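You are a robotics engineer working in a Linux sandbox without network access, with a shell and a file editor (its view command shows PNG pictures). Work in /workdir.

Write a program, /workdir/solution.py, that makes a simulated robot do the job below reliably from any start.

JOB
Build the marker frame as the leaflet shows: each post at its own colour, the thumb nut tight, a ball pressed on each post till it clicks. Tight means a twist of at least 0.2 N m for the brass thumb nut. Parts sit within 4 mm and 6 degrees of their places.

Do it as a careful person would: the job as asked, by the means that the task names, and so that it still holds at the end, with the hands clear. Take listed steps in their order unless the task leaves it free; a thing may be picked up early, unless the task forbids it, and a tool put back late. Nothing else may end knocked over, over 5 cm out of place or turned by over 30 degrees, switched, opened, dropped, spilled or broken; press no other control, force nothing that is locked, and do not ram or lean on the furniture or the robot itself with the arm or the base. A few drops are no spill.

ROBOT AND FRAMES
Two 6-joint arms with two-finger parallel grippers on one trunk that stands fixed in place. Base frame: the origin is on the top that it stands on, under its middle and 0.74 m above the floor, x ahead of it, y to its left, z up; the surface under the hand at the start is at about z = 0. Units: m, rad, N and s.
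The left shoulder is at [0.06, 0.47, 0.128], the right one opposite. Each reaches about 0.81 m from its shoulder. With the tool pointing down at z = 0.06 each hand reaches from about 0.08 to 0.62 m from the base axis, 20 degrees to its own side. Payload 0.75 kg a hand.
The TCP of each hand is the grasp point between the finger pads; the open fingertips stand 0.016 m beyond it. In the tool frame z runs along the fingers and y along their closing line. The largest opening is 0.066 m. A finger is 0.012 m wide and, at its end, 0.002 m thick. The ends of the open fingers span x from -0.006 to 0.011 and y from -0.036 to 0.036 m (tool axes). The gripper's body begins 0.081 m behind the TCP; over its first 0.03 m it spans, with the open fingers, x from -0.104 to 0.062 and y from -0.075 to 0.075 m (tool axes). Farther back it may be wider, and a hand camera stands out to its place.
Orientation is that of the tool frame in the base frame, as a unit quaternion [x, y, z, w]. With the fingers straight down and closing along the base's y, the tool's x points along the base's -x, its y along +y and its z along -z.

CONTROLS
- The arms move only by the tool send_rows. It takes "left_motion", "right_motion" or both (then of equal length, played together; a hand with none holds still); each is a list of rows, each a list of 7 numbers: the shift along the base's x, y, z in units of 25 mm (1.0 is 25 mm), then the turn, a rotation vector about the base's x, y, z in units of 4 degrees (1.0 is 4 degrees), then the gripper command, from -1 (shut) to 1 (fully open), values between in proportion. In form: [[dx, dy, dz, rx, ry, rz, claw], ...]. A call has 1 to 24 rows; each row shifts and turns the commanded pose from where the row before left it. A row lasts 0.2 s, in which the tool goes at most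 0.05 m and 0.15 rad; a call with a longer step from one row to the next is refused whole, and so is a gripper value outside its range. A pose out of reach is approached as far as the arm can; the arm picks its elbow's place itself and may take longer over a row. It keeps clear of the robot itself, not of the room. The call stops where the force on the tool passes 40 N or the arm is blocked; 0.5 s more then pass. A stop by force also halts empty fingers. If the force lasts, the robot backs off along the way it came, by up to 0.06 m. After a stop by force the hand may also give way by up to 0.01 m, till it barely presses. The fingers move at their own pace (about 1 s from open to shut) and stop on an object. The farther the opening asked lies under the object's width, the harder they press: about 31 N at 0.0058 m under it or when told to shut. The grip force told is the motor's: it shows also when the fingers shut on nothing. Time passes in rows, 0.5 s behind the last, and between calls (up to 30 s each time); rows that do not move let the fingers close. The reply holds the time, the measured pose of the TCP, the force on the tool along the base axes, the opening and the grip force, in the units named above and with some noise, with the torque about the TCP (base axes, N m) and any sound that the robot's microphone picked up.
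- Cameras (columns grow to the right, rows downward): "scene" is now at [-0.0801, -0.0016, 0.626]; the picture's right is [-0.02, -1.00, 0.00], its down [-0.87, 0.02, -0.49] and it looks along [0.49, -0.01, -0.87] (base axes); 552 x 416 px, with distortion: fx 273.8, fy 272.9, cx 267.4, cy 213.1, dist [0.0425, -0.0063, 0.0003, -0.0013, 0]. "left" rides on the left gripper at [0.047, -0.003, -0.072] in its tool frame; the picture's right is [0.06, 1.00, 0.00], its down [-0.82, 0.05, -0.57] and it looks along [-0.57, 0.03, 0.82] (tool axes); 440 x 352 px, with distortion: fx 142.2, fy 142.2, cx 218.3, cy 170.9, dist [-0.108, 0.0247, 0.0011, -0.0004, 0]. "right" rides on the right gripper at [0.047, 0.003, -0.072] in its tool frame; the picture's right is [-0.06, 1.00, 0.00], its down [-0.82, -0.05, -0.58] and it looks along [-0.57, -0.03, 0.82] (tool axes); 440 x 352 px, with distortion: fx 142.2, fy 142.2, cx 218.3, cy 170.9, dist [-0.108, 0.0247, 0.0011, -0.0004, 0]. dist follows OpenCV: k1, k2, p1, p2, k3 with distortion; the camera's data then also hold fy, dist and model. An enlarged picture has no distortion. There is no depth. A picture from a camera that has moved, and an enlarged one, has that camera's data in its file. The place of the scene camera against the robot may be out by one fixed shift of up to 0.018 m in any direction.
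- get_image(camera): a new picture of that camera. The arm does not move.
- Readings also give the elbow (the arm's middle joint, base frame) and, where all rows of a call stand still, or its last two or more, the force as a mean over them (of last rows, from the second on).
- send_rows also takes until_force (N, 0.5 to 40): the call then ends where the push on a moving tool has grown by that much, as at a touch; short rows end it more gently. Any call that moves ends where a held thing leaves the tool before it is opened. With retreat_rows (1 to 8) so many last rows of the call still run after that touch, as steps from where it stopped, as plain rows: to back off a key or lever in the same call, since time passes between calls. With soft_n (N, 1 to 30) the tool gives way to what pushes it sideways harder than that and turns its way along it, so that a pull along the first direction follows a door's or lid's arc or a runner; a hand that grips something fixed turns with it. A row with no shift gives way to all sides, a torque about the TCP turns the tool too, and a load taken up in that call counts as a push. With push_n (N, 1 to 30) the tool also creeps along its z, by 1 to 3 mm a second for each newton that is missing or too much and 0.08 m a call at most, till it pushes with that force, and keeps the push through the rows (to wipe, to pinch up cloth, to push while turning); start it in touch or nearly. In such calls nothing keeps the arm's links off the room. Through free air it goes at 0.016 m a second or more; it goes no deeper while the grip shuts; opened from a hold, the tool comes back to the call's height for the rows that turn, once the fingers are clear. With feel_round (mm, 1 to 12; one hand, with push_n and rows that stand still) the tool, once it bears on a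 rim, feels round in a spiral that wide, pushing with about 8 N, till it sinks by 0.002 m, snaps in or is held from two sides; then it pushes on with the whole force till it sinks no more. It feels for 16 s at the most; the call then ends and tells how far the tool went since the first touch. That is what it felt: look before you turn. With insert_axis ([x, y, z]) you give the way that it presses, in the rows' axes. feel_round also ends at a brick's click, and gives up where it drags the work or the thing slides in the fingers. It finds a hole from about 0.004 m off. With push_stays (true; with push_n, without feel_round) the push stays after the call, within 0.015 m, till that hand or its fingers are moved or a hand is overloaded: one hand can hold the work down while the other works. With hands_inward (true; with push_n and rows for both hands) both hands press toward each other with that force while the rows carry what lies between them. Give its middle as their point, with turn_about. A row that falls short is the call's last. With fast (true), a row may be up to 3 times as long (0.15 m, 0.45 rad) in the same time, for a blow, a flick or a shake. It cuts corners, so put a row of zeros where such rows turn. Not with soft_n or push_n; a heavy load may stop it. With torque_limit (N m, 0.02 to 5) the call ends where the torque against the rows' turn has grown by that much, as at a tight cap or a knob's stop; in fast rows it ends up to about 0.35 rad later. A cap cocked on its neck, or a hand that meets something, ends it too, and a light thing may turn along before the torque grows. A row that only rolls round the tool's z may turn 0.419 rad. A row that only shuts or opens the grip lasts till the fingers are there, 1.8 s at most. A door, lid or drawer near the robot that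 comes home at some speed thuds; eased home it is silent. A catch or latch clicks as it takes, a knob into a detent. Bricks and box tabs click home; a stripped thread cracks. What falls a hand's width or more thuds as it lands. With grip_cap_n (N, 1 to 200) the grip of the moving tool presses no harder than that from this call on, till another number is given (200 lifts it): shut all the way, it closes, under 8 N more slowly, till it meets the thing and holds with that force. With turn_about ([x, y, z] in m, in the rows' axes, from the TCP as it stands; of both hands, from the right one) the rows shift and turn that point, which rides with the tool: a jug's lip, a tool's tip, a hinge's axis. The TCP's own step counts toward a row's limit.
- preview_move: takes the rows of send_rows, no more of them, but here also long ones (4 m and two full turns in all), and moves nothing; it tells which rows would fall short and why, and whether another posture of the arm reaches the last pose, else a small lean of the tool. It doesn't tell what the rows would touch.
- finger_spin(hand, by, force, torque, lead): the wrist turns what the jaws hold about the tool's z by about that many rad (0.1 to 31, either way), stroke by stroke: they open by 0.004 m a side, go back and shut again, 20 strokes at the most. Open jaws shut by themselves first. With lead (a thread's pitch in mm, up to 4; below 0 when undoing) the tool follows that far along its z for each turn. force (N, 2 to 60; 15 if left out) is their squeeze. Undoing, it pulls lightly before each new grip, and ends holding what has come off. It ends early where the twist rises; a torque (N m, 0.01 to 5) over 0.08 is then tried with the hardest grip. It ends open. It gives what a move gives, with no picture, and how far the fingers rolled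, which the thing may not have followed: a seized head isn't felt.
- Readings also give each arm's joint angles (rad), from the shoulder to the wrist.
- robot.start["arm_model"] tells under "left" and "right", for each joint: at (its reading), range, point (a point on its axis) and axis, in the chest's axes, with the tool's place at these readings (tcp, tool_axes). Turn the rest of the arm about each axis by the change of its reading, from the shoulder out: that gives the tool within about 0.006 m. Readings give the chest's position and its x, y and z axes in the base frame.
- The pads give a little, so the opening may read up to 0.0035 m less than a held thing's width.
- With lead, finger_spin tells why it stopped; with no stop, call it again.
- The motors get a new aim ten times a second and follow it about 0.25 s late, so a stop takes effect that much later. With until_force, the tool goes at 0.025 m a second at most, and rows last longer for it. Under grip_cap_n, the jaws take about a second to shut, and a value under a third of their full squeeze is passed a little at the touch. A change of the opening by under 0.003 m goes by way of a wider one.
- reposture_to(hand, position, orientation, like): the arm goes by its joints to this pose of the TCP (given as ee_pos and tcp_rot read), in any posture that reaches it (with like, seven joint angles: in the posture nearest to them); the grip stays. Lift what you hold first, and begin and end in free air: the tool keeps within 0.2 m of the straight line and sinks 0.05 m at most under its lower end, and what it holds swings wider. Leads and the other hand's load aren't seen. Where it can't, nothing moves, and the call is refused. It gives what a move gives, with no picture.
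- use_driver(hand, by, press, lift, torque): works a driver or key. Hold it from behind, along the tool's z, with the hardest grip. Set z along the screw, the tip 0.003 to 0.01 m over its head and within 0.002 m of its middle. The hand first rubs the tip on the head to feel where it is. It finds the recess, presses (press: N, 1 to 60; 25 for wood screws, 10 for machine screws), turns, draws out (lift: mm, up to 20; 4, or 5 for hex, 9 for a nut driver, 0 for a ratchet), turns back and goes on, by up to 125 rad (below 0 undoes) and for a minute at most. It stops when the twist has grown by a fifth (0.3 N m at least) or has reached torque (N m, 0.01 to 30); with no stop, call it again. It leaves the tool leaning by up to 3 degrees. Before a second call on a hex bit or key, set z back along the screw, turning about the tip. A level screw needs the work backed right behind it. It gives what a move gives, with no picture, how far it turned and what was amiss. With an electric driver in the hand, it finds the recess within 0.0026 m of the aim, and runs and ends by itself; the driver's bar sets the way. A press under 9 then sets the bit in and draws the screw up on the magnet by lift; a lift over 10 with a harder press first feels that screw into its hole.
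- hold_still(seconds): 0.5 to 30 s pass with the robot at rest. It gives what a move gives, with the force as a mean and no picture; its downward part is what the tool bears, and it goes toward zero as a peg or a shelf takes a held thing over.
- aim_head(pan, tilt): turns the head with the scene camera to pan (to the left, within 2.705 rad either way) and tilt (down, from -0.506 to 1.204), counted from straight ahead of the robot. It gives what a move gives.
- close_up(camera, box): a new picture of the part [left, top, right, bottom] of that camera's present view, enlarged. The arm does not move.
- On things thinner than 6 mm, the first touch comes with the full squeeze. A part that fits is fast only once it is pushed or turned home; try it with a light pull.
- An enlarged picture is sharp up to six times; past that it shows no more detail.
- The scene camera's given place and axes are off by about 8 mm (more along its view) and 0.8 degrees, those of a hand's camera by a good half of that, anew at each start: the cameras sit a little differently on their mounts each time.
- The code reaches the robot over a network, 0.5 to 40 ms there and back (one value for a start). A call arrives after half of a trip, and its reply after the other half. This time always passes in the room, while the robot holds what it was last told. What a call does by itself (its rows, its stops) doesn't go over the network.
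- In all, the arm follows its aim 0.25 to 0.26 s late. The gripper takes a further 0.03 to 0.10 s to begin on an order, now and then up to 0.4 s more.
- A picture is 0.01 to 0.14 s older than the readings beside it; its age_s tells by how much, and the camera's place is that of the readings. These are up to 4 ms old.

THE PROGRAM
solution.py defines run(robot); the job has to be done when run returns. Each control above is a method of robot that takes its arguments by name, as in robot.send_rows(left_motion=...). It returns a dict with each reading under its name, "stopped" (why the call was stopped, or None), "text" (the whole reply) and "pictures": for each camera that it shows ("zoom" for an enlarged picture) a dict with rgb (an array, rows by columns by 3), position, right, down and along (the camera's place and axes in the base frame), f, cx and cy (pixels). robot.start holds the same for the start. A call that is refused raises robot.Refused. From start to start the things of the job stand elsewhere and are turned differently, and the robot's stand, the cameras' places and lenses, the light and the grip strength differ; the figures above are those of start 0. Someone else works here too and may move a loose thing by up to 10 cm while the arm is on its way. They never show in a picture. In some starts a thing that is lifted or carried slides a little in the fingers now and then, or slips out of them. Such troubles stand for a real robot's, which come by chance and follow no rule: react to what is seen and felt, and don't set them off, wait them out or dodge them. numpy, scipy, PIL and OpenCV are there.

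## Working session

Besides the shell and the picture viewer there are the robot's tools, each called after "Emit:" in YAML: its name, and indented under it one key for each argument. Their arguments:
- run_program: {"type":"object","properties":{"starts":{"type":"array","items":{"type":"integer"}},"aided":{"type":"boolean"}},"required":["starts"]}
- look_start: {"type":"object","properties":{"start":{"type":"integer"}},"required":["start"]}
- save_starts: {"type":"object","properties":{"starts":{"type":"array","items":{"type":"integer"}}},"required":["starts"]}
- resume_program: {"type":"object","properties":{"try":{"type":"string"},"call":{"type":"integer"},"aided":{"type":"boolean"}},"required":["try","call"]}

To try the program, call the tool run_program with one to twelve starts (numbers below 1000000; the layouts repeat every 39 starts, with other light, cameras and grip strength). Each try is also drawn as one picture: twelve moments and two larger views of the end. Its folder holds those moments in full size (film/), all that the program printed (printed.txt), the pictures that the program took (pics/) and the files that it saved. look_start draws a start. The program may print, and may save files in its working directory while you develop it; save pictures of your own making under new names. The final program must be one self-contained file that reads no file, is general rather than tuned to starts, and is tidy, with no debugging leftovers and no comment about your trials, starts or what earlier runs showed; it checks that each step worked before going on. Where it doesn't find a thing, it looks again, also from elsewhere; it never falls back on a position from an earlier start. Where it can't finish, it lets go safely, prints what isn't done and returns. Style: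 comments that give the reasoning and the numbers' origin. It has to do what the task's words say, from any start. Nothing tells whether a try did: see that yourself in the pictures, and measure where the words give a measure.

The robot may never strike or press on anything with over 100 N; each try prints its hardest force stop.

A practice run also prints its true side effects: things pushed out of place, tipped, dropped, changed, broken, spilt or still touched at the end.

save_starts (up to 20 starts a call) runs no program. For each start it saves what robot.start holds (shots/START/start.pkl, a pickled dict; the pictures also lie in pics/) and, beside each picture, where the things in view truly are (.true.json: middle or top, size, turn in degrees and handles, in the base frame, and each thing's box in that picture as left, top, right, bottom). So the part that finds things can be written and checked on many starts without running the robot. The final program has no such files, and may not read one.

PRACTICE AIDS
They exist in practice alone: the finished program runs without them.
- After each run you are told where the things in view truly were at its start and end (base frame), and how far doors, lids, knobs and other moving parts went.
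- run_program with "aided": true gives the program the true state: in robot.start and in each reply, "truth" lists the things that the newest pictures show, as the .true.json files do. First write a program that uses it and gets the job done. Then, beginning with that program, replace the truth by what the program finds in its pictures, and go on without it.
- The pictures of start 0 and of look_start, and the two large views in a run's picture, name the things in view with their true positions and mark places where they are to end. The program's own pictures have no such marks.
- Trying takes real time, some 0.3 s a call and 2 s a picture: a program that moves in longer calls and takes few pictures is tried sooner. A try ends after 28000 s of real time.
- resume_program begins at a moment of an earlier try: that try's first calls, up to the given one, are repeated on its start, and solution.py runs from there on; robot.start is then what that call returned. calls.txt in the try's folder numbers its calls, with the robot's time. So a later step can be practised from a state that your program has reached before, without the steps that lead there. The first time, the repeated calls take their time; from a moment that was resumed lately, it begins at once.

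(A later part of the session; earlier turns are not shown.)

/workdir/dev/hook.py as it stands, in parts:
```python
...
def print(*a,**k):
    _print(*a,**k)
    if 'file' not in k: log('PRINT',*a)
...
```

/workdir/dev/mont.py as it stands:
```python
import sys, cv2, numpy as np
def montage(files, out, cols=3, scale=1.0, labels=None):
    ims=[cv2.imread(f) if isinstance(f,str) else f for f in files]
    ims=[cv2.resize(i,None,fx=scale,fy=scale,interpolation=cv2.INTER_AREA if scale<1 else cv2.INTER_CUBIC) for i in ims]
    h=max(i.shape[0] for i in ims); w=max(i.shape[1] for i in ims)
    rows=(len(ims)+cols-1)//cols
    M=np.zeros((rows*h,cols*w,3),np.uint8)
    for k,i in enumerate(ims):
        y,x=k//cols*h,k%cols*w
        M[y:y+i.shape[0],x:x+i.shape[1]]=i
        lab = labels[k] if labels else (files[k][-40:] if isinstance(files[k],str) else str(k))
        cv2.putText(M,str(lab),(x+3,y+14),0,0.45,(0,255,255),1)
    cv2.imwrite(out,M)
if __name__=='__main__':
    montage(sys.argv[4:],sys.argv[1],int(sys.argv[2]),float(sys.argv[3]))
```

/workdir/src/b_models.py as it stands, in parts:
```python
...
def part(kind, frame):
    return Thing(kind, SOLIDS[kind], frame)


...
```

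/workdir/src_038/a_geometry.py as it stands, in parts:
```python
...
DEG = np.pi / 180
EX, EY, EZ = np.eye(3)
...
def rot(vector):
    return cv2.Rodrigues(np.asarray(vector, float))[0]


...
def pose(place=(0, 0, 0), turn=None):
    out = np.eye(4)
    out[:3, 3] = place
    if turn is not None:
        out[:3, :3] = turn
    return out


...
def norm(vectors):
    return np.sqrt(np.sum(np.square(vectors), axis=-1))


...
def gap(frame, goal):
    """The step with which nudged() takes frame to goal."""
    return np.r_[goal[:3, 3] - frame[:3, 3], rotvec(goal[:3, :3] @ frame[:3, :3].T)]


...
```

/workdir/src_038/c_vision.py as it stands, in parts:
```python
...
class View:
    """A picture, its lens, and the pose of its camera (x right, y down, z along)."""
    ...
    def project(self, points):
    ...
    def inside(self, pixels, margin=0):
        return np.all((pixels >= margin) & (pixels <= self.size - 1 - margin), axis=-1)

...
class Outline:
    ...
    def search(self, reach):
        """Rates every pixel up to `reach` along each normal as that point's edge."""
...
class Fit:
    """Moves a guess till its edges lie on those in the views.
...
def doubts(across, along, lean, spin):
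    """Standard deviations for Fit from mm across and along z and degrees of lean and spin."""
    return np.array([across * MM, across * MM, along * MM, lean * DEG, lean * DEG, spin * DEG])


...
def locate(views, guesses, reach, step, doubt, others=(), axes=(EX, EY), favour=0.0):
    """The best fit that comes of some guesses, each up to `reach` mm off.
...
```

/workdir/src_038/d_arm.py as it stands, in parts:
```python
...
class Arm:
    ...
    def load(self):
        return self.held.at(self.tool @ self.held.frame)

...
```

Emit:
run_program:
  starts: [172,173,174,176,178,179,180,181,182,183,184,185]

```text
start 172: the program ran to its end; ended at 1220 s after 1126 calls; force stops 0; side effects: none; picture: runs/039_start172/film.png
truly, at the start (base frame, m): marker plate middle [0.171, 0.108, 0.055], turned -110.0 degrees; bubble level middle [0.367, 0.218, 0.009], turned 167.0 degrees; cross bar middle [0.374, -0.148, 0.025], turned 103.0 degrees; medium blue post middle [0.3, 0.383, 0.04], turned -74.0 degrees; short yellow post middle [0.287, 0.426, 0.03], turned -74.0 degrees; long red post middle [0.399, 0.365, 0.05], turned -74.0 degrees; medium blue post middle [0.386, 0.408, 0.04], turned -74.0 degrees; short yellow post middle [0.312, 0.34, 0.03], turned -74.0 degrees; long red post middle [0.374, 0.451, 0.05], turned -74.0 degrees; brass thumb nut middle [0.274, -0.316, 0.007], turned 170.0 degrees; marker ball middle [0.11, -0.092, 0.015], turned -50.0 degrees; marker ball middle [0.176, -0.042, 0.015], turned -90.0 degrees; marker ball middle [0.118, -0.177, 0.015], turned 174.0 degrees; marker ball middle [0.302, -0.081, 0.025], turned -90.0 degrees; marker ball middle [0.322, -0.131, 0.025], turned 108.0 degrees; marker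 ball middle [0.324, -0.191, 0.025], turned 46.0 degrees
truly, at the end (base frame, m): marker plate middle [0.171, 0.108, 0.055], turned -110.0 degrees; bubble level middle [0.15, 0.05, 0.023], turned -78.0 degrees; cross bar middle [0.164, 0.091, 0.099], turned -110.0 degrees; medium blue post middle [0.216, 0.092, 0.05], turned -63.0 degrees; short yellow post middle [0.19, 0.163, 0.122], turned -124.0 degrees; long red post middle [0.138, 0.019, 0.142], turned -139.0 degrees; medium blue post middle [0.151, 0.195, 0.05], turned -68.0 degrees; short yellow post middle [0.1, 0.054, 0.04], turned -155.0 degrees; long red post middle [0.241, 0.163, 0.06], turned -109.0 degrees; brass thumb nut middle [0.171, 0.108, 0.103], turned -21.0 degrees; marker ball middle [0.1, 0.054, 0.074], turned -37.0 degrees; marker ball middle [0.216, 0.092, 0.094], turned -78.0 degrees; marker ball middle [0.151, 0.195, 0.094], turned -41.0 degrees; marker ball middle [0.241, 0.163, 0.114], turned -80.0 degrees; marker ball middle [0.138, 0.019, 0.196], turned 132.0 degrees; marker ball middle [0.19, 0.163, 0.156], turned -34.0 degrees
The marker frame is built.

start 173: the program ran to its end; ended at 1130 s after 1065 calls; force stops 0; side effects: none; picture: runs/039_start173/film.png
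truly, at the start (base frame, m): marker plate middle [0.335, 0.125, 0.055], turned -127.0 degrees; bubble level middle [0.163, 0.19, 0.009], turned -25.0 degrees; cross bar middle [0.253, -0.3, 0.015], turned -22.0 degrees; medium blue post middle [0.284, 0.385, 0.04], turned -84.0 degrees; short yellow post middle [0.279, 0.429, 0.03], turned -84.0 degrees; long red post middle [0.378, 0.35, 0.05], turned -84.0 degrees; medium blue post middle [0.374, 0.394, 0.04], turned -84.0 degrees; short yellow post middle [0.289, 0.34, 0.03], turned -84.0 degrees; long red post middle [0.369, 0.439, 0.05], turned -84.0 degrees; brass thumb nut middle [0.259, -0.18, 0.017], turned -85.0 degrees; marker ball middle [0.049, 0.068, 0.015], turned 129.0 degrees; marker ball middle [0.131, -0.036, 0.015], turned -132.0 degrees; marker ball middle [0.27, -0.138, 0.025], turned -90.0 degrees; marker ball middle [0.167, 0.044, 0.015], turned 35.0 degrees; marker ball middle [0.339, -0.071, 0.025], turned 103.0 degrees; marker ball middle [0.32, -0.138, 0.025], turned -90.0 degrees
truly, at the end (base frame, m): marker plate middle [0.335, 0.125, 0.055], turned -127.0 degrees; bubble level middle [0.297, 0.075, 0.023], turned 43.0 degrees; cross bar middle [0.323, 0.11, 0.099], turned -127.0 degrees; medium blue post middle [0.373, 0.096, 0.05], turned -133.0 degrees; short yellow post middle [0.369, 0.172, 0.122], turned -120.0 degrees; long red post middle [0.418, 0.156, 0.06], turned -73.0 degrees; medium blue post middle [0.341, 0.214, 0.05], turned -61.0 degrees; short yellow post middle [0.251, 0.094, 0.04], turned -122.0 degrees; long red post middle [0.277, 0.049, 0.142], turned -166.0 degrees; brass thumb nut middle [0.335, 0.125, 0.103], turned -1.0 degrees; marker ball middle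 [0.341, 0.214, 0.094], turned -175.0 degrees; marker ball middle [0.251, 0.094, 0.074], turned -123.0 degrees; marker ball middle [0.369, 0.172, 0.156], turned -68.0 degrees; marker ball middle [0.373, 0.096, 0.094], turned 57.0 degrees; marker ball middle [0.418, 0.156, 0.114], turned 127.0 degrees; marker ball middle [0.277, 0.049, 0.196], turned -37.0 degrees
The marker frame is built.

start 174: the program ran to its end; ended at 1153 s after 981 calls; force stops 0; side effects: none; picture: runs/039_start174/film.png
truly, at the start (base frame, m): marker plate middle [0.191, 0.014, 0.055], turned 113.0 degrees; bubble level middle [0.413, 0.036, 0.009], turned 122.0 degrees; cross bar middle [0.436, -0.099, 0.015], turned -71.0 degrees; medium blue post middle [0.265, 0.293, 0.04], turned -89.0 degrees; short yellow post middle [0.264, 0.338, 0.03], turned -89.0 degrees; long red post middle [0.356, 0.25, 0.05], turned -89.0 degrees; medium blue post middle [0.355, 0.295, 0.04], turned -89.0 degrees; short yellow post middle [0.266, 0.248, 0.03], turned -89.0 degrees; long red post middle [0.354, 0.34, 0.05], turned -89.0 degrees; brass thumb nut middle [0.269, -0.387, 0.007], turned 111.0 degrees; marker ball middle [0.067, -0.145, 0.015], turned 114.0 degrees; marker ball middle [0.22, -0.2, 0.025], turned -90.0 degrees; marker ball middle [0.044, -0.229, 0.015], turned 119.0 degrees; marker ball middle [0.27, -0.15, 0.025], turned -90.0 degrees; marker ball middle [0.27, -0.2, 0.025], turned -90.0 degrees; marker ball middle [0.27, -0.25, 0.025], turned -90.0 degrees
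truly, at the end (base frame, m): marker plate middle [0.191, 0.014, 0.055], turned 113.0 degrees; bubble level middle [0.167, 0.071, 0.023], turned 101.0 degrees; cross bar middle [0.183, 0.03, 0.099], turned 113.0 degrees; medium blue post middle [0.146, -0.005, 0.05], turned 168.0 degrees; short yellow post middle [0.206, 0.101, 0.04], turned -125.0 degrees; long red post middle [0.153, 0.101, 0.142], turned -140.0 degrees; medium blue post middle [0.264, -0.037, 0.05], turned -109.0 degrees; short yellow post middle [0.214, -0.04, 0.122], turned -125.0 degrees; long red post middle [0.175, -0.074, 0.06], turned -110.0 degrees; brass thumb nut middle [0.191, 0.014, 0.103], turned -23.0 degrees; marker ball middle [0.153, 0.101, 0.196], turned 122.0 degrees; marker ball middle [0.146, -0.005, 0.094], turned -53.0 degrees; marker ball middle [0.214, -0.04, 0.156], turned -171.0 degrees; marker ball middle [0.175, -0.074, 0.114], turned -68.0 degrees; marker ball middle [0.206, 0.101, 0.074], turned -141.0 degrees; marker ball middle [0.264, -0.037, 0.094], turned -11.0 degrees
The marker frame is built.

start 176: the program ran to its end; ended at 1215 s after 1171 calls; force stops 0; side effects: none; picture: runs/039_start176/film.png
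truly, at the start (base frame, m): marker plate middle [0.233, 0.049, 0.055], turned 16.0 degrees; bubble level middle [0.394, 0.323, 0.009], turned 66.0 degrees; cross bar middle [0.394, -0.014, 0.015], turned -87.0 degrees; medium blue post middle [0.133, 0.269, 0.04], turned -67.0 degrees; short yellow post middle [0.115, 0.311, 0.03], turned -67.0 degrees; long red post middle [0.233, 0.264, 0.05], turned -67.0 degrees; medium blue post middle [0.215, 0.305, 0.04], turned -67.0 degrees; short yellow post middle [0.15, 0.228, 0.03], turned -67.0 degrees; long red post middle [0.197, 0.346, 0.05], turned -67.0 degrees; brass thumb nut middle [0.069, -0.177, 0.007], turned -105.0 degrees; marker ball middle [0.224, -0.16, 0.025], turned -97.0 degrees; marker ball middle [0.143, -0.127, 0.015], turned 101.0 degrees; marker ball middle [0.162, -0.283, 0.015], turned -6.0 degrees; marker ball middle [0.262, -0.079, 0.015], turned 21.0 degrees; marker ball middle [0.267, -0.216, 0.025], turned -97.0 degrees; marker ball middle [0.293, -0.267, 0.025], turned -11.0 degrees
truly, at the end (base frame, m): marker plate middle [0.233, 0.049, 0.055], turned 16.0 degrees; bubble level middle [0.293, 0.065, 0.023], turned -42.0 degrees; cross bar middle [0.251, 0.054, 0.099], turned 16.0 degrees; medium blue post middle [0.174, -0.018, 0.05], turned -82.0 degrees; long red post middle [0.148, 0.075, 0.06], turned -96.0 degrees; medium blue post middle [0.22, 0.095, 0.05], turned -96.0 degrees; short yellow post middle [0.318, 0.023, 0.04], turned -50.0 degrees; long red post middle [0.324, 0.075, 0.142], turned 145.0 degrees; brass thumb nut middle [0.233, 0.049, 0.103], turned 177.0 degrees; marker ball middle [0.318, 0.023, 0.074], turned -127.0 degrees; marker ball middle [0.148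, 0.075, 0.114], turned 102.0 degrees; marker ball middle [0.178, 0.032, 0.156], turned -111.0 degrees; marker ball middle [0.22, 0.095, 0.094], turned 38.0 degrees; marker ball middle [0.174, -0.018, 0.094], turned -34.0 degrees; marker ball middle [0.324, 0.075, 0.196], turned -114.0 degrees; flat sieve middle [0.28, -0.57, 0.02], turned -90.0 degrees
Setback: the bar is not where it was seen
The marker frame is built.

start 178: the program ran to its end; ended at 1350 s after 1147 calls; force stops 0; side effects: none; picture: runs/039_start178/film.png
truly, at the start (base frame, m): marker plate middle [0.346, 0.027, 0.055], turned 72.0 degrees; bubble level middle [0.186, 0.339, 0.009], turned -68.0 degrees; cross bar middle [0.402, -0.256, 0.015], turned -105.0 degrees; medium blue post middle [0.282, 0.303, 0.04], turned -113.0 degrees; short yellow post middle [0.3, 0.344, 0.03], turned -113.0 degrees; long red post middle [0.347, 0.226, 0.05], turned -113.0 degrees; medium blue post middle [0.365, 0.267, 0.04], turned -113.0 degrees; short yellow post middle [0.265, 0.262, 0.03], turned -113.0 degrees; long red post middle [0.383, 0.309, 0.05], turned -113.0 degrees; brass thumb nut middle [0.251, -0.347, 0.017], turned -24.0 degrees; marker ball middle [0.264, -0.158, 0.025], turned -19.0 degrees; marker ball middle [0.057, -0.127, 0.015], turned -38.0 degrees; marker ball middle [0.219, -0.272, 0.025], turned -114.0 degrees; marker ball middle [0.139, -0.067, 0.015], turned 11.0 degrees; marker ball middle [0.285, -0.246, 0.025], turned -114.0 degrees; marker ball middle [0.265, -0.292, 0.025], turned -114.0 degrees
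truly, at the end (base frame, m): marker plate middle [0.346, 0.028, 0.055], turned 72.0 degrees; bubble level middle [0.366, 0.086, 0.023], turned 50.0 degrees; cross bar middle [0.352, 0.045, 0.099], turned 71.0 degrees; medium blue post middle [0.3, 0.043, 0.05], turned -101.0 degrees; short yellow post middle [0.328, -0.028, 0.122], turned -177.0 degrees; long red post middle [0.277, -0.029, 0.06], turned -98.0 degrees; medium blue post middle [0.368, -0.059, 0.05], turned -176.0 degrees; short yellow post middle [0.415, 0.084, 0.04], turned -147.0 degrees; long red post middle [0.376, 0.117, 0.142], turned -132.0 degrees; brass thumb nut middle [0.346, 0.028, 0.103], turned -107.0 degrees; marker ball middle [0.277, -0.029, 0.114], turned 39.0 degrees; marker ball middle [0.415, 0.084, 0.074], turned 2.0 degrees; marker ball middle [0.376, 0.117, 0.196], turned -14.0 degrees; marker ball middle [0.3, 0.043, 0.094], turned 7.0 degrees; marker ball middle [0.368, -0.059, 0.094], turned -147.0 degrees; marker ball middle [0.328, -0.028, 0.156], turned -56.0 degrees
Setback: the ball is not where it was seen
Setback: the fingers have lost the nut
The marker frame is built.

start 179: the program ran to its end; ended at 1184 s after 1073 calls; force stops 0; side effects: none; picture: runs/039_start179/film.png
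truly, at the start (base frame, m): marker plate middle [0.179, 0.131, 0.055], turned -103.0 degrees; bubble level middle [0.117, 0.341, 0.009], turned 45.0 degrees; cross bar middle [0.376, -0.109, 0.015], turned -91.0 degrees; medium blue post middle [0.214, 0.409, 0.04], turned -74.0 degrees; short yellow post middle [0.201, 0.452, 0.03], turned -74.0 degrees; long red post middle [0.313, 0.39, 0.05], turned -74.0 degrees; medium blue post middle [0.3, 0.434, 0.04], turned -74.0 degrees; short yellow post middle [0.226, 0.366, 0.03], turned -74.0 degrees; long red post middle [0.288, 0.477, 0.05], turned -74.0 degrees; brass thumb nut middle [0.086, -0.265, 0.007], turned 125.0 degrees; marker ball middle [0.038, 0.091, 0.015], turned -137.0 degrees; marker ball middle [0.058, -0.077, 0.015], turned -75.0 degrees; marker ball middle [0.038, -0.143, 0.015], turned 57.0 degrees; marker ball middle [0.225, -0.095, 0.025], turned -88.0 degrees; marker ball middle [0.227, -0.145, 0.025], turned -88.0 degrees; marker ball middle [0.226, -0.239, 0.025], turned -90.0 degrees
truly, at the end (base frame, m): marker plate middle [0.179, 0.131, 0.055], turned -103.0 degrees; bubble level middle [0.165, 0.071, 0.023], turned 32.0 degrees; cross bar middle [0.175, 0.113, 0.099], turned -103.0 degrees; medium blue post middle [0.149, 0.215, 0.05], turned -162.0 degrees; short yellow post middle [0.192, 0.187, 0.122], turned -118.0 degrees; long red post middle [0.242, 0.193, 0.06], turned -88.0 degrees; medium blue post middle [0.226, 0.12, 0.05], turned -27.0 degrees; short yellow post middle [0.115, 0.068, 0.04], turned 92.0 degrees; long red post middle [0.157, 0.038, 0.142], turned -148.0 degrees; brass thumb nut middle [0.179, 0.131, 0.103], turned -177.0 degrees; marker ball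 middle [0.226, 0.12, 0.094], turned -120.0 degrees; marker ball middle [0.115, 0.068, 0.074], turned -57.0 degrees; marker ball middle [0.149, 0.215, 0.094], turned 90.0 degrees; marker ball middle [0.242, 0.193, 0.114], turned -72.0 degrees; marker ball middle [0.157, 0.038, 0.196], turned -100.0 degrees; marker ball middle [0.192, 0.187, 0.156], turned -177.0 degrees
The marker frame is built.

start 180: the program ran to its end; ended at 1249 s after 1108 calls; force stops 0; side effects: none; picture: runs/039_start180/film.png
truly, at the start (base frame, m): marker plate middle [0.204, 0.24, 0.055], turned -78.0 degrees; bubble level middle [0.256, 0.592, 0.009], turned -103.0 degrees; cross bar middle [0.443, -0.07, 0.015], turned 102.0 degrees; medium blue post middle [0.239, 0.476, 0.04], turned -91.0 degrees; short yellow post middle [0.239, 0.521, 0.03], turned -91.0 degrees; long red post middle [0.328, 0.429, 0.05], turned -91.0 degrees; medium blue post middle [0.329, 0.474, 0.04], turned -91.0 degrees; short yellow post middle [0.238, 0.431, 0.03], turned -91.0 degrees; long red post middle [0.329, 0.519, 0.05], turned -91.0 degrees; brass thumb nut middle [0.099, -0.035, 0.007], turned -56.0 degrees; marker ball middle [0.008, 0.136, 0.015], turned 100.0 degrees; marker ball middle [0.153, 0.023, 0.015], turned -30.0 degrees; marker ball middle [0.162, -0.087, 0.015], turned -54.0 degrees; marker ball middle [0.25, 0.06, 0.025], turned 90.0 degrees; marker ball middle [0.27, 0.0, 0.025], turned -90.0 degrees; marker ball middle [0.299, -0.084, 0.025], turned -52.0 degrees
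truly, at the end (base frame, m): marker plate middle [0.205, 0.244, 0.055], turned -76.0 degrees; bubble level middle [0.22, 0.184, 0.023], turned 152.0 degrees; cross bar middle [0.21, 0.226, 0.099], turned -76.0 degrees; medium blue post middle [0.141, 0.305, 0.05], turned -150.0 degrees; short yellow post middle [0.176, 0.16, 0.04], turned 164.0 degrees; long red post middle [0.227, 0.152, 0.142], turned -150.0 degrees; medium blue post middle [0.251, 0.255, 0.05], turned -151.0 degrees; short yellow post middle [0.191, 0.301, 0.122], turned -135.0 degrees; long red post middle [0.234, 0.328, 0.06], turned 180.0 degrees; brass thumb nut middle [0.205, 0.244, 0.103], turned 79.0 degrees; marker ball middle [0.227, 0.152, 0.196], turned 102.0 degrees; marker ball middle [0.191, 0.301, 0.156], turned 106.0 degrees; marker ball middle [0.141, 0.305, 0.094], turned -160.0 degrees; marker ball middle [0.234, 0.328, 0.114], turned 106.0 degrees; marker ball middle [0.176, 0.16, 0.074], turned -105.0 degrees; marker ball middle [0.251, 0.255, 0.094], turned -6.0 degrees
Setback: the ball is not where it was seen
Setback: the left arm was stopped: row 1 (row 1: the arm would meet the robot's body; short by 0.009 m and 0.0 rad)
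The marker frame is built.

start 181: the program ran to its end; ended at 1376 s after 1284 calls; force stops 0; side effects: none; picture: runs/039_start181/film.png
truly, at the start (base frame, m): marker plate middle [0.347, 0.043, 0.055], turned 17.0 degrees; bubble level middle [0.122, 0.118, 0.009], turned -161.0 degrees; cross bar middle [0.41, -0.252, 0.015], turned -92.0 degrees; medium blue post middle [0.144, 0.266, 0.04], turned -80.0 degrees; short yellow post middle [0.136, 0.31, 0.03], turned -80.0 degrees; long red post middle [0.24, 0.237, 0.05], turned -80.0 degrees; medium blue post middle [0.233, 0.281, 0.04], turned -80.0 degrees; short yellow post middle [0.152, 0.222, 0.03], turned -80.0 degrees; long red post middle [0.225, 0.326, 0.05], turned -80.0 degrees; brass thumb nut middle [0.241, -0.354, 0.017], turned -96.0 degrees; marker ball middle [0.183, -0.014, 0.015], turned 58.0 degrees; marker ball middle [0.246, -0.22, 0.025], turned -100.0 degrees; marker ball middle [0.202, -0.288, 0.015], turned -127.0 degrees; marker ball middle [0.217, -0.081, 0.015], turned 168.0 degrees; marker ball middle [0.295, -0.229, 0.025], turned -100.0 degrees; marker ball middle [0.286, -0.278, 0.025], turned -100.0 degrees
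truly, at the end (base frame, m): marker plate middle [0.347, 0.043, 0.055], turned 17.0 degrees; cross bar middle [0.365, 0.049, 0.099], turned 17.0 degrees; medium blue post middle [0.289, -0.025, 0.05], turned -65.0 degrees; short yellow post middle [0.292, 0.025, 0.122], turned 161.0 degrees; long red post middle [0.261, 0.067, 0.06], turned -64.0 degrees; medium blue post middle [0.333, 0.089, 0.05], turned -89.0 degrees; short yellow post middle [0.433, 0.019, 0.04], turned -48.0 degrees; long red post middle [0.438, 0.071, 0.142], turned 28.0 degrees; brass thumb nut middle [0.347, 0.043, 0.103], turned -9.0 degrees; marker ball middle [0.438, 0.071, 0.196], turned 61.0 degrees; marker ball middle [0.289, -0.025, 0.094], turned -51.0 degrees; marker ball middle [0.292, 0.025, 0.156], turned -13.0 degrees; marker ball middle [0.261, 0.067, 0.114], turned 171.0 degrees; marker ball middle [0.433, 0.019, 0.074], turned -36.0 degrees; marker ball middle [0.333, 0.089, 0.094], turned -157.0 degrees; flat sieve middle [0.28, -0.57, 0.02], turned -90.0 degrees
Setback: the bar is not where it was seen
Setback: the ball lies otherwise than it seemed from afar
The marker frame is built.

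start 182: the program ran to its end; ended at 1132 s after 1075 calls; force stops 0; side effects: none; picture: runs/039_start182/film.png
truly, at the start (base frame, m): marker plate middle [0.275, 0.245, 0.055], turned -174.0 degrees; bubble level middle [0.142, 0.37, 0.009], turned 143.0 degrees; cross bar middle [0.429, 0.067, 0.015], turned 82.0 degrees; medium blue post middle [0.273, 0.48, 0.04], turned -55.0 degrees; short yellow post middle [0.247, 0.517, 0.03], turned -55.0 degrees; long red post middle [0.372, 0.495, 0.05], turned -55.0 degrees; medium blue post middle [0.346, 0.532, 0.04], turned -55.0 degrees; short yellow post middle [0.298, 0.443, 0.03], turned -55.0 degrees; long red post middle [0.321, 0.569, 0.05], turned -55.0 degrees; brass thumb nut middle [0.266, -0.188, 0.007], turned -39.0 degrees; marker ball middle [0.047, 0.183, 0.015], turned 160.0 degrees; marker ball middle [0.071, 0.079, 0.015], turned -2.0 degrees; marker ball middle [0.082, 0.019, 0.015], turned -98.0 degrees; marker ball middle [0.267, 0.055, 0.025], turned -89.0 degrees; marker ball middle [0.269, 0.005, 0.025], turned -89.0 degrees; marker ball middle [0.27, -0.045, 0.025], turned -89.0 degrees
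truly, at the end (base frame, m): marker plate middle [0.275, 0.245, 0.055], turned -174.0 degrees; bubble level middle [0.213, 0.239, 0.023], turned 57.0 degrees; cross bar middle [0.256, 0.243, 0.099], turned -174.0 degrees; medium blue post middle [0.344, 0.3, 0.05], turned -80.0 degrees; short yellow post middle [0.332, 0.251, 0.122], turned 129.0 degrees; long red post middle [0.354, 0.205, 0.06], turned -79.0 degrees; medium blue post middle [0.28, 0.197, 0.05], turned -119.0 degrees; short yellow post middle [0.195, 0.285, 0.04], turned -93.0 degrees; long red post middle [0.18, 0.235, 0.142], turned -154.0 degrees; brass thumb nut middle [0.275, 0.245, 0.103], turned 178.0 degrees; marker ball middle [0.18, 0.235, 0.196], turned -118.0 degrees; marker ball middle [0.344, 0.3, 0.094], turned 50.0 degrees; marker ball middle [0.332, 0.251, 0.156], turned 38.0 degrees; marker ball middle [0.28, 0.197, 0.094], turned -84.0 degrees; marker ball middle [0.195, 0.285, 0.074], turned -143.0 degrees; marker ball middle [0.354, 0.205, 0.114], turned -53.0 degrees
The marker frame is built.

start 183: the program ran to its end; ended at 1148 s after 1103 calls; force stops 0; side effects: none; picture: runs/039_start183/film.png
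truly, at the start (base frame, m): marker plate middle [0.322, 0.014, 0.055], turned 98.0 degrees; bubble level middle [0.368, 0.214, 0.009], turned -10.0 degrees; cross bar middle [0.359, -0.305, 0.025], turned -115.0 degrees; medium blue post middle [0.189, 0.274, 0.04], turned -97.0 degrees; short yellow post middle [0.194, 0.319, 0.03], turned -97.0 degrees; long red post middle [0.273, 0.219, 0.05], turned -97.0 degrees; medium blue post middle [0.278, 0.264, 0.04], turned -97.0 degrees; short yellow post middle [0.184, 0.23, 0.03], turned -97.0 degrees; long red post middle [0.283, 0.309, 0.05], turned -97.0 degrees; brass thumb nut middle [0.249, -0.424, 0.007], turned -175.0 degrees; marker ball middle [0.151, -0.044, 0.015], turned -100.0 degrees; marker ball middle [0.145, -0.197, 0.015], turned 161.0 degrees; marker ball middle [0.226, -0.3, 0.025], turned -140.0 degrees; marker ball middle [0.277, -0.15, 0.025], turned -87.0 degrees; marker ball middle [0.28, -0.2, 0.025], turned -87.0 degrees; marker ball middle [0.282, -0.25, 0.025], turned -87.0 degrees
truly, at the end (base frame, m): marker plate middle [0.322, 0.014, 0.055], turned 98.0 degrees; bubble level middle [0.312, 0.075, 0.023], turned -45.0 degrees; cross bar middle [0.319, 0.033, 0.099], turned 98.0 degrees; medium blue post middle [0.38, -0.053, 0.05], turned 137.0 degrees; short yellow post middle [0.33, -0.043, 0.122], turned 3.0 degrees; long red post middle [0.308, 0.108, 0.142], turned -117.0 degrees; medium blue post middle [0.274, 0.007, 0.05], turned -1.0 degrees; short yellow post middle [0.358, 0.095, 0.04], turned -89.0 degrees; long red post middle [0.285, -0.067, 0.06], turned -86.0 degrees; brass thumb nut middle [0.322, 0.014, 0.103], turned 39.0 degrees; marker ball middle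 [0.285, -0.067, 0.114], turned -120.0 degrees; marker ball middle [0.308, 0.108, 0.196], turned -159.0 degrees; marker ball middle [0.33, -0.043, 0.156], turned 139.0 degrees; marker ball middle [0.38, -0.053, 0.094], turned -78.0 degrees; marker ball middle [0.274, 0.007, 0.094], turned -93.0 degrees; marker ball middle [0.358, 0.095, 0.074], turned 146.0 degrees
The marker frame is built.

start 184: the program ran to its end; ended at 1257 s after 1112 calls; force stops 0; side effects: none; picture: runs/039_start184/film.png
truly, at the start (base frame, m): marker plate middle [0.245, 0.011, 0.055], turned 12.0 degrees; bubble level middle [0.425, -0.079, 0.009], turned -30.0 degrees; cross bar middle [0.419, -0.252, 0.021], turned 139.0 degrees; medium blue post middle [0.11, 0.242, 0.04], turned -67.0 degrees; short yellow post middle [0.092, 0.283, 0.03], turned -67.0 degrees; long red post middle [0.21, 0.235, 0.05], turned -67.0 degrees; medium blue post middle [0.193, 0.276, 0.04], turned -67.0 degrees; short yellow post middle [0.127, 0.2, 0.03], turned -67.0 degrees; long red post middle [0.175, 0.318, 0.05], turned -67.0 degrees; brass thumb nut middle [0.063, -0.329, 0.007], turned 31.0 degrees; marker ball middle [0.089, -0.046, 0.015], turned 160.0 degrees; marker ball middle [0.233, -0.188, 0.025], turned -94.0 degrees; marker ball middle [0.121, -0.218, 0.015], turned -119.0 degrees; marker ball middle [0.287, -0.142, 0.025], turned -94.0 degrees; marker ball middle [0.283, -0.192, 0.025], turned -94.0 degrees; marker ball middle [0.279, -0.242, 0.025], turned -94.0 degrees
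truly, at the end (base frame, m): marker plate middle [0.247, 0.01, 0.055], turned 11.0 degrees; bubble level middle [0.308, 0.022, 0.023], turned 115.0 degrees; cross bar middle [0.265, 0.012, 0.099], turned 9.0 degrees; medium blue post middle [0.182, -0.052, 0.05], turned -72.0 degrees; short yellow post middle [0.19, 0.0, 0.122], turned 76.0 degrees; long red post middle [0.164, 0.042, 0.06], turned -87.0 degrees; medium blue post middle [0.238, 0.056, 0.05], turned -88.0 degrees; short yellow post middle [0.33, -0.024, 0.04], turned 77.0 degrees; long red post middle [0.341, 0.024, 0.142], turned 61.0 degrees; brass thumb nut middle [0.247, 0.01, 0.103], turned -101.0 degrees; marker ball middle [0.238, 0.056, 0.094], turned 120.0 degrees; marker ball middle [0.33, -0.024, 0.074], turned -70.0 degrees; marker ball middle [0.341, 0.024, 0.196], turned 99.0 degrees; marker ball middle [0.164, 0.042, 0.114], turned -84.0 degrees; marker ball middle [0.182, -0.052, 0.094], turned -99.0 degrees; marker ball middle [0.19, 0.0, 0.156], turned -39.0 degrees
The marker frame is built.

start 185: the program ran to its end; ended at 1214 s after 1077 calls; force stops 0; side effects: none; picture: runs/039_start185/film.png
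truly, at the start (base frame, m): marker plate middle [0.322, 0.075, 0.055], turned 175.0 degrees; bubble level middle [0.174, 0.374, 0.009], turned -168.0 degrees; cross bar middle [0.346, -0.179, 0.025], turned -82.0 degrees; medium blue post middle [0.317, 0.279, 0.04], turned -89.0 degrees; short yellow post middle [0.316, 0.324, 0.03], turned -89.0 degrees; long red post middle [0.408, 0.237, 0.05], turned -89.0 degrees; medium blue post middle [0.407, 0.282, 0.04], turned -89.0 degrees; short yellow post middle [0.318, 0.234, 0.03], turned -89.0 degrees; long red post middle [0.406, 0.326, 0.05], turned -89.0 degrees; brass thumb nut middle [0.252, -0.299, 0.017], turned -176.0 degrees; marker ball middle [0.09, 0.013, 0.015], turned -4.0 degrees; marker ball middle [0.175, -0.12, 0.015], turned 172.0 degrees; marker ball middle [0.093, -0.241, 0.015], turned -124.0 degrees; marker ball middle [0.15, -0.036, 0.015], turned 137.0 degrees; marker ball middle [0.286, -0.159, 0.025], turned -82.0 degrees; marker ball middle [0.293, -0.208, 0.025], turned -82.0 degrees
truly, at the end (base frame, m): marker plate middle [0.322, 0.075, 0.055], turned 175.0 degrees; bubble level middle [0.26, 0.079, 0.023], turned 50.0 degrees; cross bar middle [0.304, 0.076, 0.099], turned 176.0 degrees; medium blue post middle [0.318, 0.026, 0.05], turned -123.0 degrees; short yellow post middle [0.38, 0.07, 0.122], turned -95.0 degrees; long red post middle [0.227, 0.082, 0.142], turned -123.0 degrees; medium blue post middle [0.4, 0.117, 0.05], turned -94.0 degrees; short yellow post middle [0.251, 0.129, 0.04], turned -109.0 degrees; long red post middle [0.393, 0.021, 0.06], turned -108.0 degrees; brass thumb nut middle [0.322, 0.075, 0.103], turned -164.0 degrees; marker ball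 middle [0.251, 0.129, 0.074], turned 50.0 degrees; marker ball middle [0.4, 0.117, 0.094], turned -149.0 degrees; marker ball middle [0.38, 0.07, 0.156], turned 96.0 degrees; marker ball middle [0.393, 0.021, 0.114], turned 162.0 degrees; marker ball middle [0.318, 0.026, 0.094], turned -86.0 degrees; marker ball middle [0.227, 0.082, 0.196], turned 169.0 degrees
The marker frame is built.
```

```bash
cd /workdir; ls runs/039_start184 runs/039_start184/film; ls runs/039_start184/pics | wc -l; ls runs/039_start184/pics | sed -n '1,12p;$p'; cat runs/039_start184/pics/$(ls runs/039_start184/pics | grep json | sed -n 100p); echo; sed -n 1,40p dev/lib.py
```

```text
runs/039_start184:
calls.txt
film
film.png
pics
printed.txt
solution.py

runs/039_start184/film:
00_0s.png
01_37s.png
02_86s.png
03_127s.png
04_189s.png
05_299s.png
06_416s.png
07_641s.png
08_749s.png
09_883s.png
10_1092s.png
11_1257s.png
846
000_left.json
000_left.png
000_right.json
000_right.png
000_scene.json
000_scene.png
001_zoom.json
001_zoom.png
002_zoom.json
002_zoom.png
012_scene.json
012_scene.png
999_zoom.png
{"position": [-0.0868, -0.0047, 0.6207], "right": [-0.0646, -0.9979, 0.0], "down": [-0.9017, 0.0584, -0.4284], "along": [0.4275, -0.0277, -0.9036], "f": 1104.7, "cx": 503.8, "cy": 107.9, "age_s": 0.051}
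import glob,pickle,sys,time
for _f in sorted(glob.glob('/workdir/src/[a-y]*.py')): exec(compile(open(_f).read(),_f,'exec'))
np.set_printoptions(precision=2,suppress=True,linewidth=200)
from mont import montage
def draw(view,things,others=(),scale=2,im=None):
    if im is None: im=cv2.resize(np.uint8(np.clip(view.rgb[:,:,::-1],0,255)),None,fx=scale,fy=scale,interpolation=cv2.INTER_CUBIC)
    for t in things:
        o=Outline(view,t,[x for x in [*things,*others] if x is not t])
        if not len(o.points): continue
        o.search(4); off,w=o.match(np.zeros(len(o.points)),1.0)
        for p,a,b in zip(o.pixels,off,w):
            cv2.circle(im,tuple(np.int32(np.round(((p+.5)*scale-.5)*16))),int(max(16,scale*7)),(0,255,0) if b>.08 and abs(a)<1.2 else (255,0,255),-1,cv2.LINE_AA,4)
    return im
def refine(groups,build,P,free,doubt=doubts(5,5,5,5),iters=5,sig=1.0,others=None,reach=4,verbose=True):
    """groups: list of [views, frame]; joint refinement of size parameters."""
    P=dict(P)
    for it in range(iters):
        H=np.eye(len(free))/sig**2; b=np.zeros(len(free)); ss=[];sup=[]
        S0=build(P); Sd=[build({**P,k:P[k]+1e-4}) for k in free]
        for g in groups:
            for v in g[0]:
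                if not hasattr(v,'m0'): v.m0=v.middle.copy()
                v.middle=v.m0+[P.get('ox',0),P.get('oy',0)]
            oth=g[2] if len(g)>2 else ()
            f=Fit(g[0],Thing('x',S0,g[1]),doubt,oth); g[1]=f.thing.frame; sup.append(f.support)
            A=[];B=[];r=[];W=[]
            for v in g[0]:
                o=Outline(v,Thing('x',S0,g[1]),oth); od=[Outline(v,Thing('x',S,g[1]),oth) for S in Sd]
                if not len(o.points) or any(len(d.points)!=len(o.points) for d in od): continue
                o.search(reach); off,w=o.match(np.zeros(len(o.points)),reach/2.5 if it<2 else .8)
                J=np.array([np.sum((d.pixels-o.pixels)*o.normals,1)/1e-4 for d in od]).T
                for i,k in enumerate(('ox','oy')):
                    if k in free: J[:,free.index(k)]=o.normals[:,i]
                A.append(o.slopes(g[1][:3,3])*doubt);B.append(J);r.append(off);W.append(w)
            if not A: continue
            A,B,r,W=np.vstack(A),np.vstack(B),np.concatenate(r),np.concatenate(W)
            Ai=np.linalg.inv((A.T*W)@A+np.eye(6)); C=(B.T*W)@A
            H+=(B.T*W)@B-C@Ai@C.T; b+=(B.T*W)@r-C@Ai@((A.T*W)@r); ss.append(np.sqrt((W*r*r).sum()/W.sum()))
        for k,d in zip(free,np.linalg.solve(H,b)): P[k]+=d
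    print('rms %.3f support %.2f min %.2f'%(np.mean(ss),np.mean(sup),np.min(sup)),' '.join('%s=%.2f(%.2f)'%(k,P[k],s*.4) for k,s in zip(free,np.sqrt(np.diag(np.linalg.inv(H))))))
```

View /workdir/runs/039_start184/film.png

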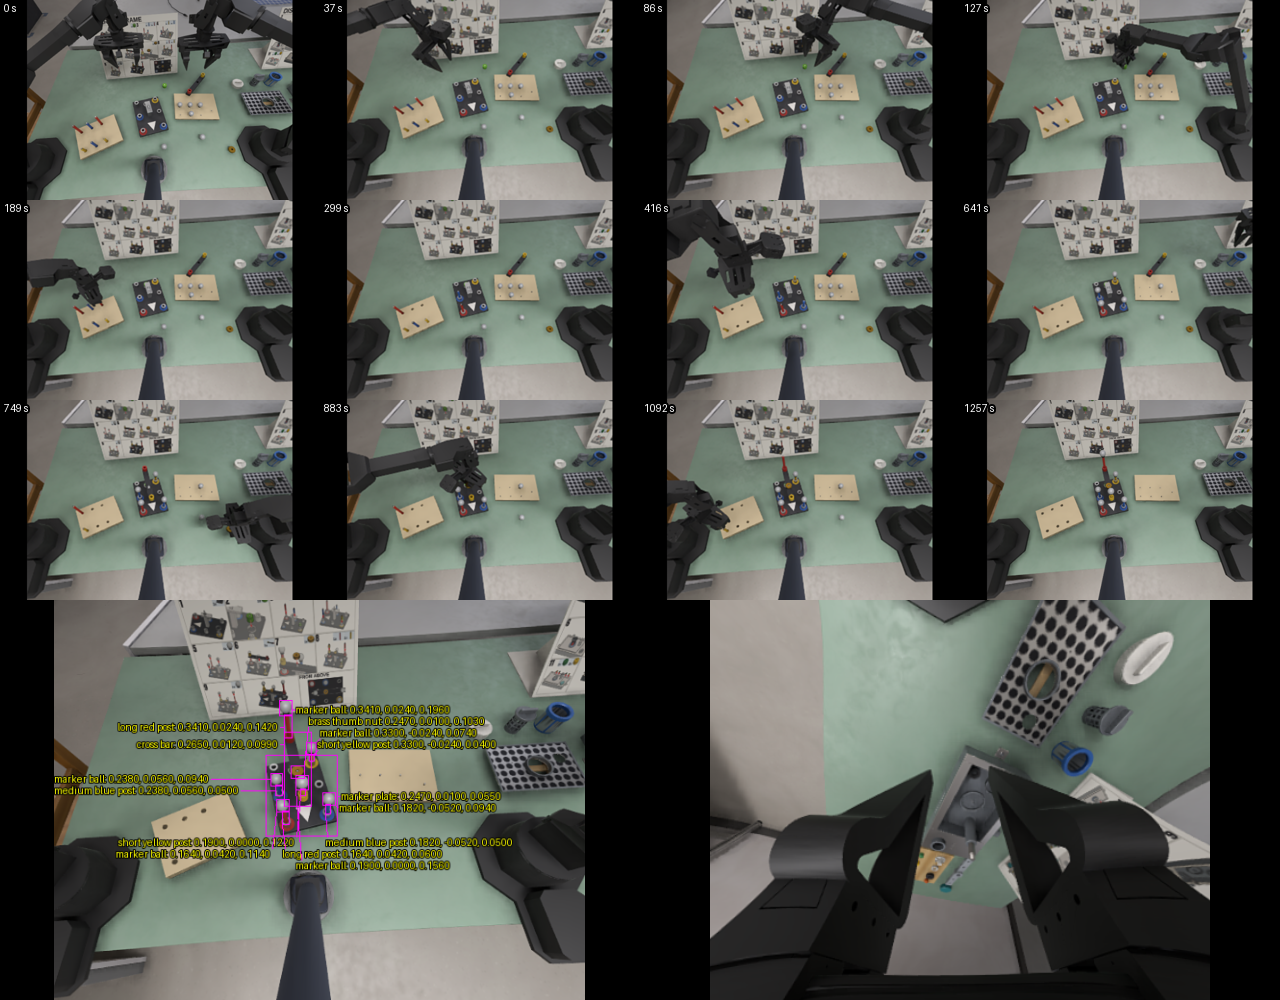

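```bash
cd /workdir; cat > dev/meas.py <<'EOF'
import numpy as np
NOM={23:[(62,0)],99:[(18.7,0)],50:[(0,48),(-75,-48)],94:[(0,48),(-75,-48)],60:[(-75,48)],114:[(-75,48)],40:[(75,-48)],74:[(75,-48)],103:[(0,0)],122:[(-58,0)],156:[(-58,0)],142:[(95,0)],196:[(95,0)]}
def check(name,yaw,txt):
    P=np.array(txt.split(),float).reshape(-1,3); c=P[0,:2]; P=P[1:]
    def offs(y):
        a=np.radians(y); R=np.array([[np.cos(a),-np.sin(a)],[np.sin(a),np.cos(a)]])
        return np.array([min(np.linalg.norm((p[:2]-c)@R-n) for n in NOM[int(p[2])]) for p in P])
    low=np.isin(P[:,2],[23,50,94,60,114,40,74])
    y=min(np.linspace(yaw-.5,yaw+.5,21),key=lambda y:(offs(y)[low]**2).sum()); o=offs(y)
    print(name,'n',len(P),'worst %.1f mm (z=%d)'%(o.max(),P[o.argmax(),2]))
EOF
cd dev; python3 - <<'EOF'
from meas import *
check(172,-110,'171 108 55 150 50 23 164 91 99 171 108 103 100 54 74 216 92 94 151 195 94 241 163 114 138 19 196 190 163 156')
check(173,-127,'335 125 55 297 75 23 323 110 99 335 125 103 341 214 94 251 94 74 369 172 156 373 96 94 418 156 114 277 49 196')
check(174,113,'191 14 55 167 71 23 183 30 99 191 14 103 153 101 196 146 -5 94 214 -40 156 175 -74 114 206 101 74 264 -37 94')
check(176,16,'233 49 55 293 65 23 251 54 99 233 49 103 318 23 74 148 75 114 178 32 156 220 95 94 174 -18 94 324 75 196')
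check(178,72,'346 28 55 366 86 23 352 45 99 346 28 103 277 -29 114 415 84 74 376 117 196 300 43 94 368 -59 94 328 -28 156')
check(179,-103,'179 131 55 165 71 23 175 113 99 179 131 103 226 120 94 115 68 74 149 215 94 242 193 114 157 38 196 192 187 156')
check(180,-76,'205 244 55 220 184 23 210 226 99 205 244 103 227 152 196 191 301 156 141 305 94 234 328 114 176 160 74 251 255 94')
check(181,17,'347 43 55 365 49 99 347 43 103 438 71 196 289 -25 94 292 25 156 261 67 114 433 19 74 333 89 94')
check(182,-174,'275 245 55 213 239 23 256 243 99 275 245 103 180 235 196 344 300 94 332 251 156 280 197 94 195 285 74 354 205 114')
check(183,98,'322 14 55 312 75 23 319 33 99 322 14 103 285 -67 114 308 108 196 330 -43 156 380 -53 94 274 7 94 358 95 74')
check(184,11,'247 10 55 308 22 23 265 12 99 247 10 103 238 56 94 330 -24 74 341 24 196 164 42 114 182 -52 94 190 0 156')
check(185,175,'322 75 55 260 79 23 304 76 99 322 75 103 251 129 74 400 117 94 380 70 156 393 21 114 318 26 94 227 82 196')
EOF
cat > pm.py <<'EOF'
from lib import *
import json,re
for run,xy,yaw in (('039_start184',(.245,.011),12),('039_start180',(.204,.24),-78)):
    d='/workdir/runs/'+run+'/'; T={int(l.split()[0]):float(l.split()[1]) for l in open(d+'calls.txt') if l[0].isdigit()}
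    groups=[]
    for f in sorted(glob.glob(d+'pics/*_zoom.json'),key=lambda f:int(re.search(r'(\d+)_zoom',f)[1])):
        j=json.load(open(f)); n=int(re.search(r'(\d+)_zoom',f)[1])
        if j['position'][2]>.55:
            if not groups or n>groups[-1][-1][0]+1: groups.append([])
            groups[-1].append((n,j,f))
    g=part('plate',pose([*xy,0],rot(EZ*yaw*DEG))); first=None
    for G in groups:
        vs=[View({**j,'rgb':cv2.imread(f[:-4]+'png')[:,:,::-1]}) for n,j,f in G]
        vs=sorted([v for v in vs if v.inside(v.project(g.corners)).any()],key=lambda v:-v.inside(v.project(g.corners)).sum())
        fit=locate(vs,[g],30,2,doubts(4,10,2,2)) if first is None else Fit(vs,g,doubts(2,.1,.1,2)); g=fit.thing
        if first is None: first=g
        e=gap(first.frame,g.frame)/doubts(1,1,1,1); print(run,G[0][0],T[G[0][0]],e[[0,1,5]],'%.2f'%fit.support)
EOF
python3 pm.py
```

```text
172 n 9 worst 1.1 mm (z=196)
173 n 9 worst 1.1 mm (z=156)
174 n 9 worst 1.7 mm (z=196)
176 n 9 worst 1.6 mm (z=156)
178 n 9 worst 1.2 mm (z=196)
179 n 9 worst 0.8 mm (z=196)
180 n 9 worst 0.7 mm (z=94)
181 n 8 worst 1.1 mm (z=156)
182 n 9 worst 0.8 mm (z=94)
183 n 9 worst 0.9 mm (z=23)
184 n 9 worst 4.2 mm (z=196)
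185 n 9 worst 1.2 mm (z=94)
039_start184 13 18.3 [0. 0. 0.] 0.97
039_start184 102 106.5 [-0.05 -0.    0.01] 0.97
039_start184 177 191.1 [-0.05  0.01  0.01] 0.96
039_start184 243 254.6 [-0.05  0.01  0.02] 0.96
039_start184 313 334.9 [-0.05  0.    0.01] 0.95
039_start184 374 398.9 [-0.05  0.    0.02] 0.94
039_start184 432 456.6 [-0.05  0.    0.01] 0.93
039_start184 487 515.4 [-0.05  0.01  0.02] 0.92
039_start184 540 572.6 [-0.05  0.01  0.02] 0.92
039_start184 595 643.8 [-0.05  0.01  0.01] 0.92
039_start184 643 712.8 [-0.05  0.01  0.02] 0.91
039_start184 701 785.2 [ 1.44 -1.56 -1.13] 0.81
039_start184 742 828.7 [ 1.44 -1.57 -1.13] 0.81
039_start184 809 917.4 [ 1.44 -1.55 -1.12] 0.79
039_start184 931 1059.0 [ 1.43 -1.52 -1.12] 0.81
039_start184 998 1139.0 [ 1.43 -1.52 -1.12] 0.81
039_start184 1058 1203.4 [ 1.43 -1.51 -1.12] 0.80
039_start184 1110 1257.3 [ 1.42 -1.51 -1.12] 0.80Traceback (most recent call last):
  File "/workdir/dev/pm.py", line 17, in <module>
    e=gap(first.frame,g.frame)/doubts(1,1,1,1); print(run,G[0][0],T[G[0][0]],e[[0,1,5]],'%.2f'%fit.support)
                                                                  ~^^^^^^^^^
KeyError: 1160
```

```bash
cd /workdir/dev; sed -i 's/T\[G\[0\]\[0\]\]/T.get(G[0][0])/; s/((.039_start184.,(.245,.011),12),/(/; s/-78)):/-78),):/' pm.py; python3 pm.py; cd ..; head -3 runs/039_start184/calls.txt; ls runs/039_start184/pics | grep png | sort -n | awk -F_ '$1>=643 && $1<=702{printf "%s ",$1}'; echo; ls runs/039_start184/pics | grep png | sort -n | tail -1; awk '$1>=630 && $1<=696{printf "%s:%s%s ",$1,$2,substr($4,1,1)}' runs/039_start184/calls.txt
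```

```text
039_start180 12 12.1 [0. 0. 0.] 0.97
039_start180 104 116.8 [-0.05 -0.    0.01] 0.97
039_start180 168 184.4 [-0.07 -0.01  0.01] 0.95
039_start180 222 247.8 [-0.08 -0.02  0.01] 0.94
039_start180 276 305.1 [-0.09 -0.03  0.01] 0.93
039_start180 327 357.9 [-0.09 -0.03  0.01] 0.93
039_start180 374 418.9 [-0.09 -0.03  0.01] 0.90
039_start180 394 435.8 [-0.1  -0.03  0.01] 0.91
039_start180 405 452.6 [-0.1  -0.03  0.01] 0.00
039_start180 443 491.4 [-0.1  -0.04  0.01] 0.90
039_start180 499 552.1 [-0.1  -0.04  0.01] 0.91
039_start180 556 618.8 [-0.1  -0.04  0.02] 0.89
039_start180 609 685.9 [-0.1  -0.04  0.02] 0.89
039_start180 673 762.8 [-0.12 -0.07 -0.01] 0.59
039_start180 730 838.7 [-0.14 -0.07 -0.01] 0.59
039_start180 933 1059.8 [0.76 3.42 1.67] 0.60
039_start180 988 1107.7 [0.8  3.45 1.69] 0.60
039_start180 1035 1163.6 [0.83 3.46 1.69] 0.60
039_start180 1081 1226.9 [0.85 3.47 1.68] 0.60
039_start180 1102 1249.2 [0.87 3.47 1.68] 0.61
039_start180 1157 None [0.88 3.47 1.68] 0.61
1 0.0 s close_up
2 0.0 s close_up
3 3.0 s send_rows
643 644 645 646 647 648 649 650 651 652 653 654 659 662 667 676 677 682 683 695 696 701 702 
1171_zoom.png
630:681.8s 631:682.5s 632:683.2s 633:684.2h 634:684.2c 635:684.2c 636:685.0s 637:685.7s 638:686.8s 639:689.4s 640:691.9s 641:709.4s 642:711.9s 643:712.8s 644:714.3s 645:715.3h 646:715.3c 647:715.3c 648:718.9s 649:722.4s 650:725.7s 651:729.0s 652:729.0c 653:729.1c 654:729.1c 655:729.1c 656:729.1c 657:729.1c 658:729.2c 659:729.2c 660:729.2c 661:729.2c 662:729.2c 663:729.3c 664:738.1s 665:741.8s 666:745.5s 667:746.2s 668:747.3h 669:747.3c 670:748.8s 671:749.5s 672:750.2s 673:751.2h 674:751.2c 675:752.0s 676:753.1s 677:754.6s 678:755.6h 679:755.6c 680:759.6s 681:763.5s 682:764.5h 683:764.5c 684:766.2s 685:766.9s 686:768.6s 687:770.3s 688:774.0s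 689:777.8s 690:781.5s 691:785.0s 692:785.0c 693:785.0c 694:785.0c 695:785.1c 696:785.1c 
```

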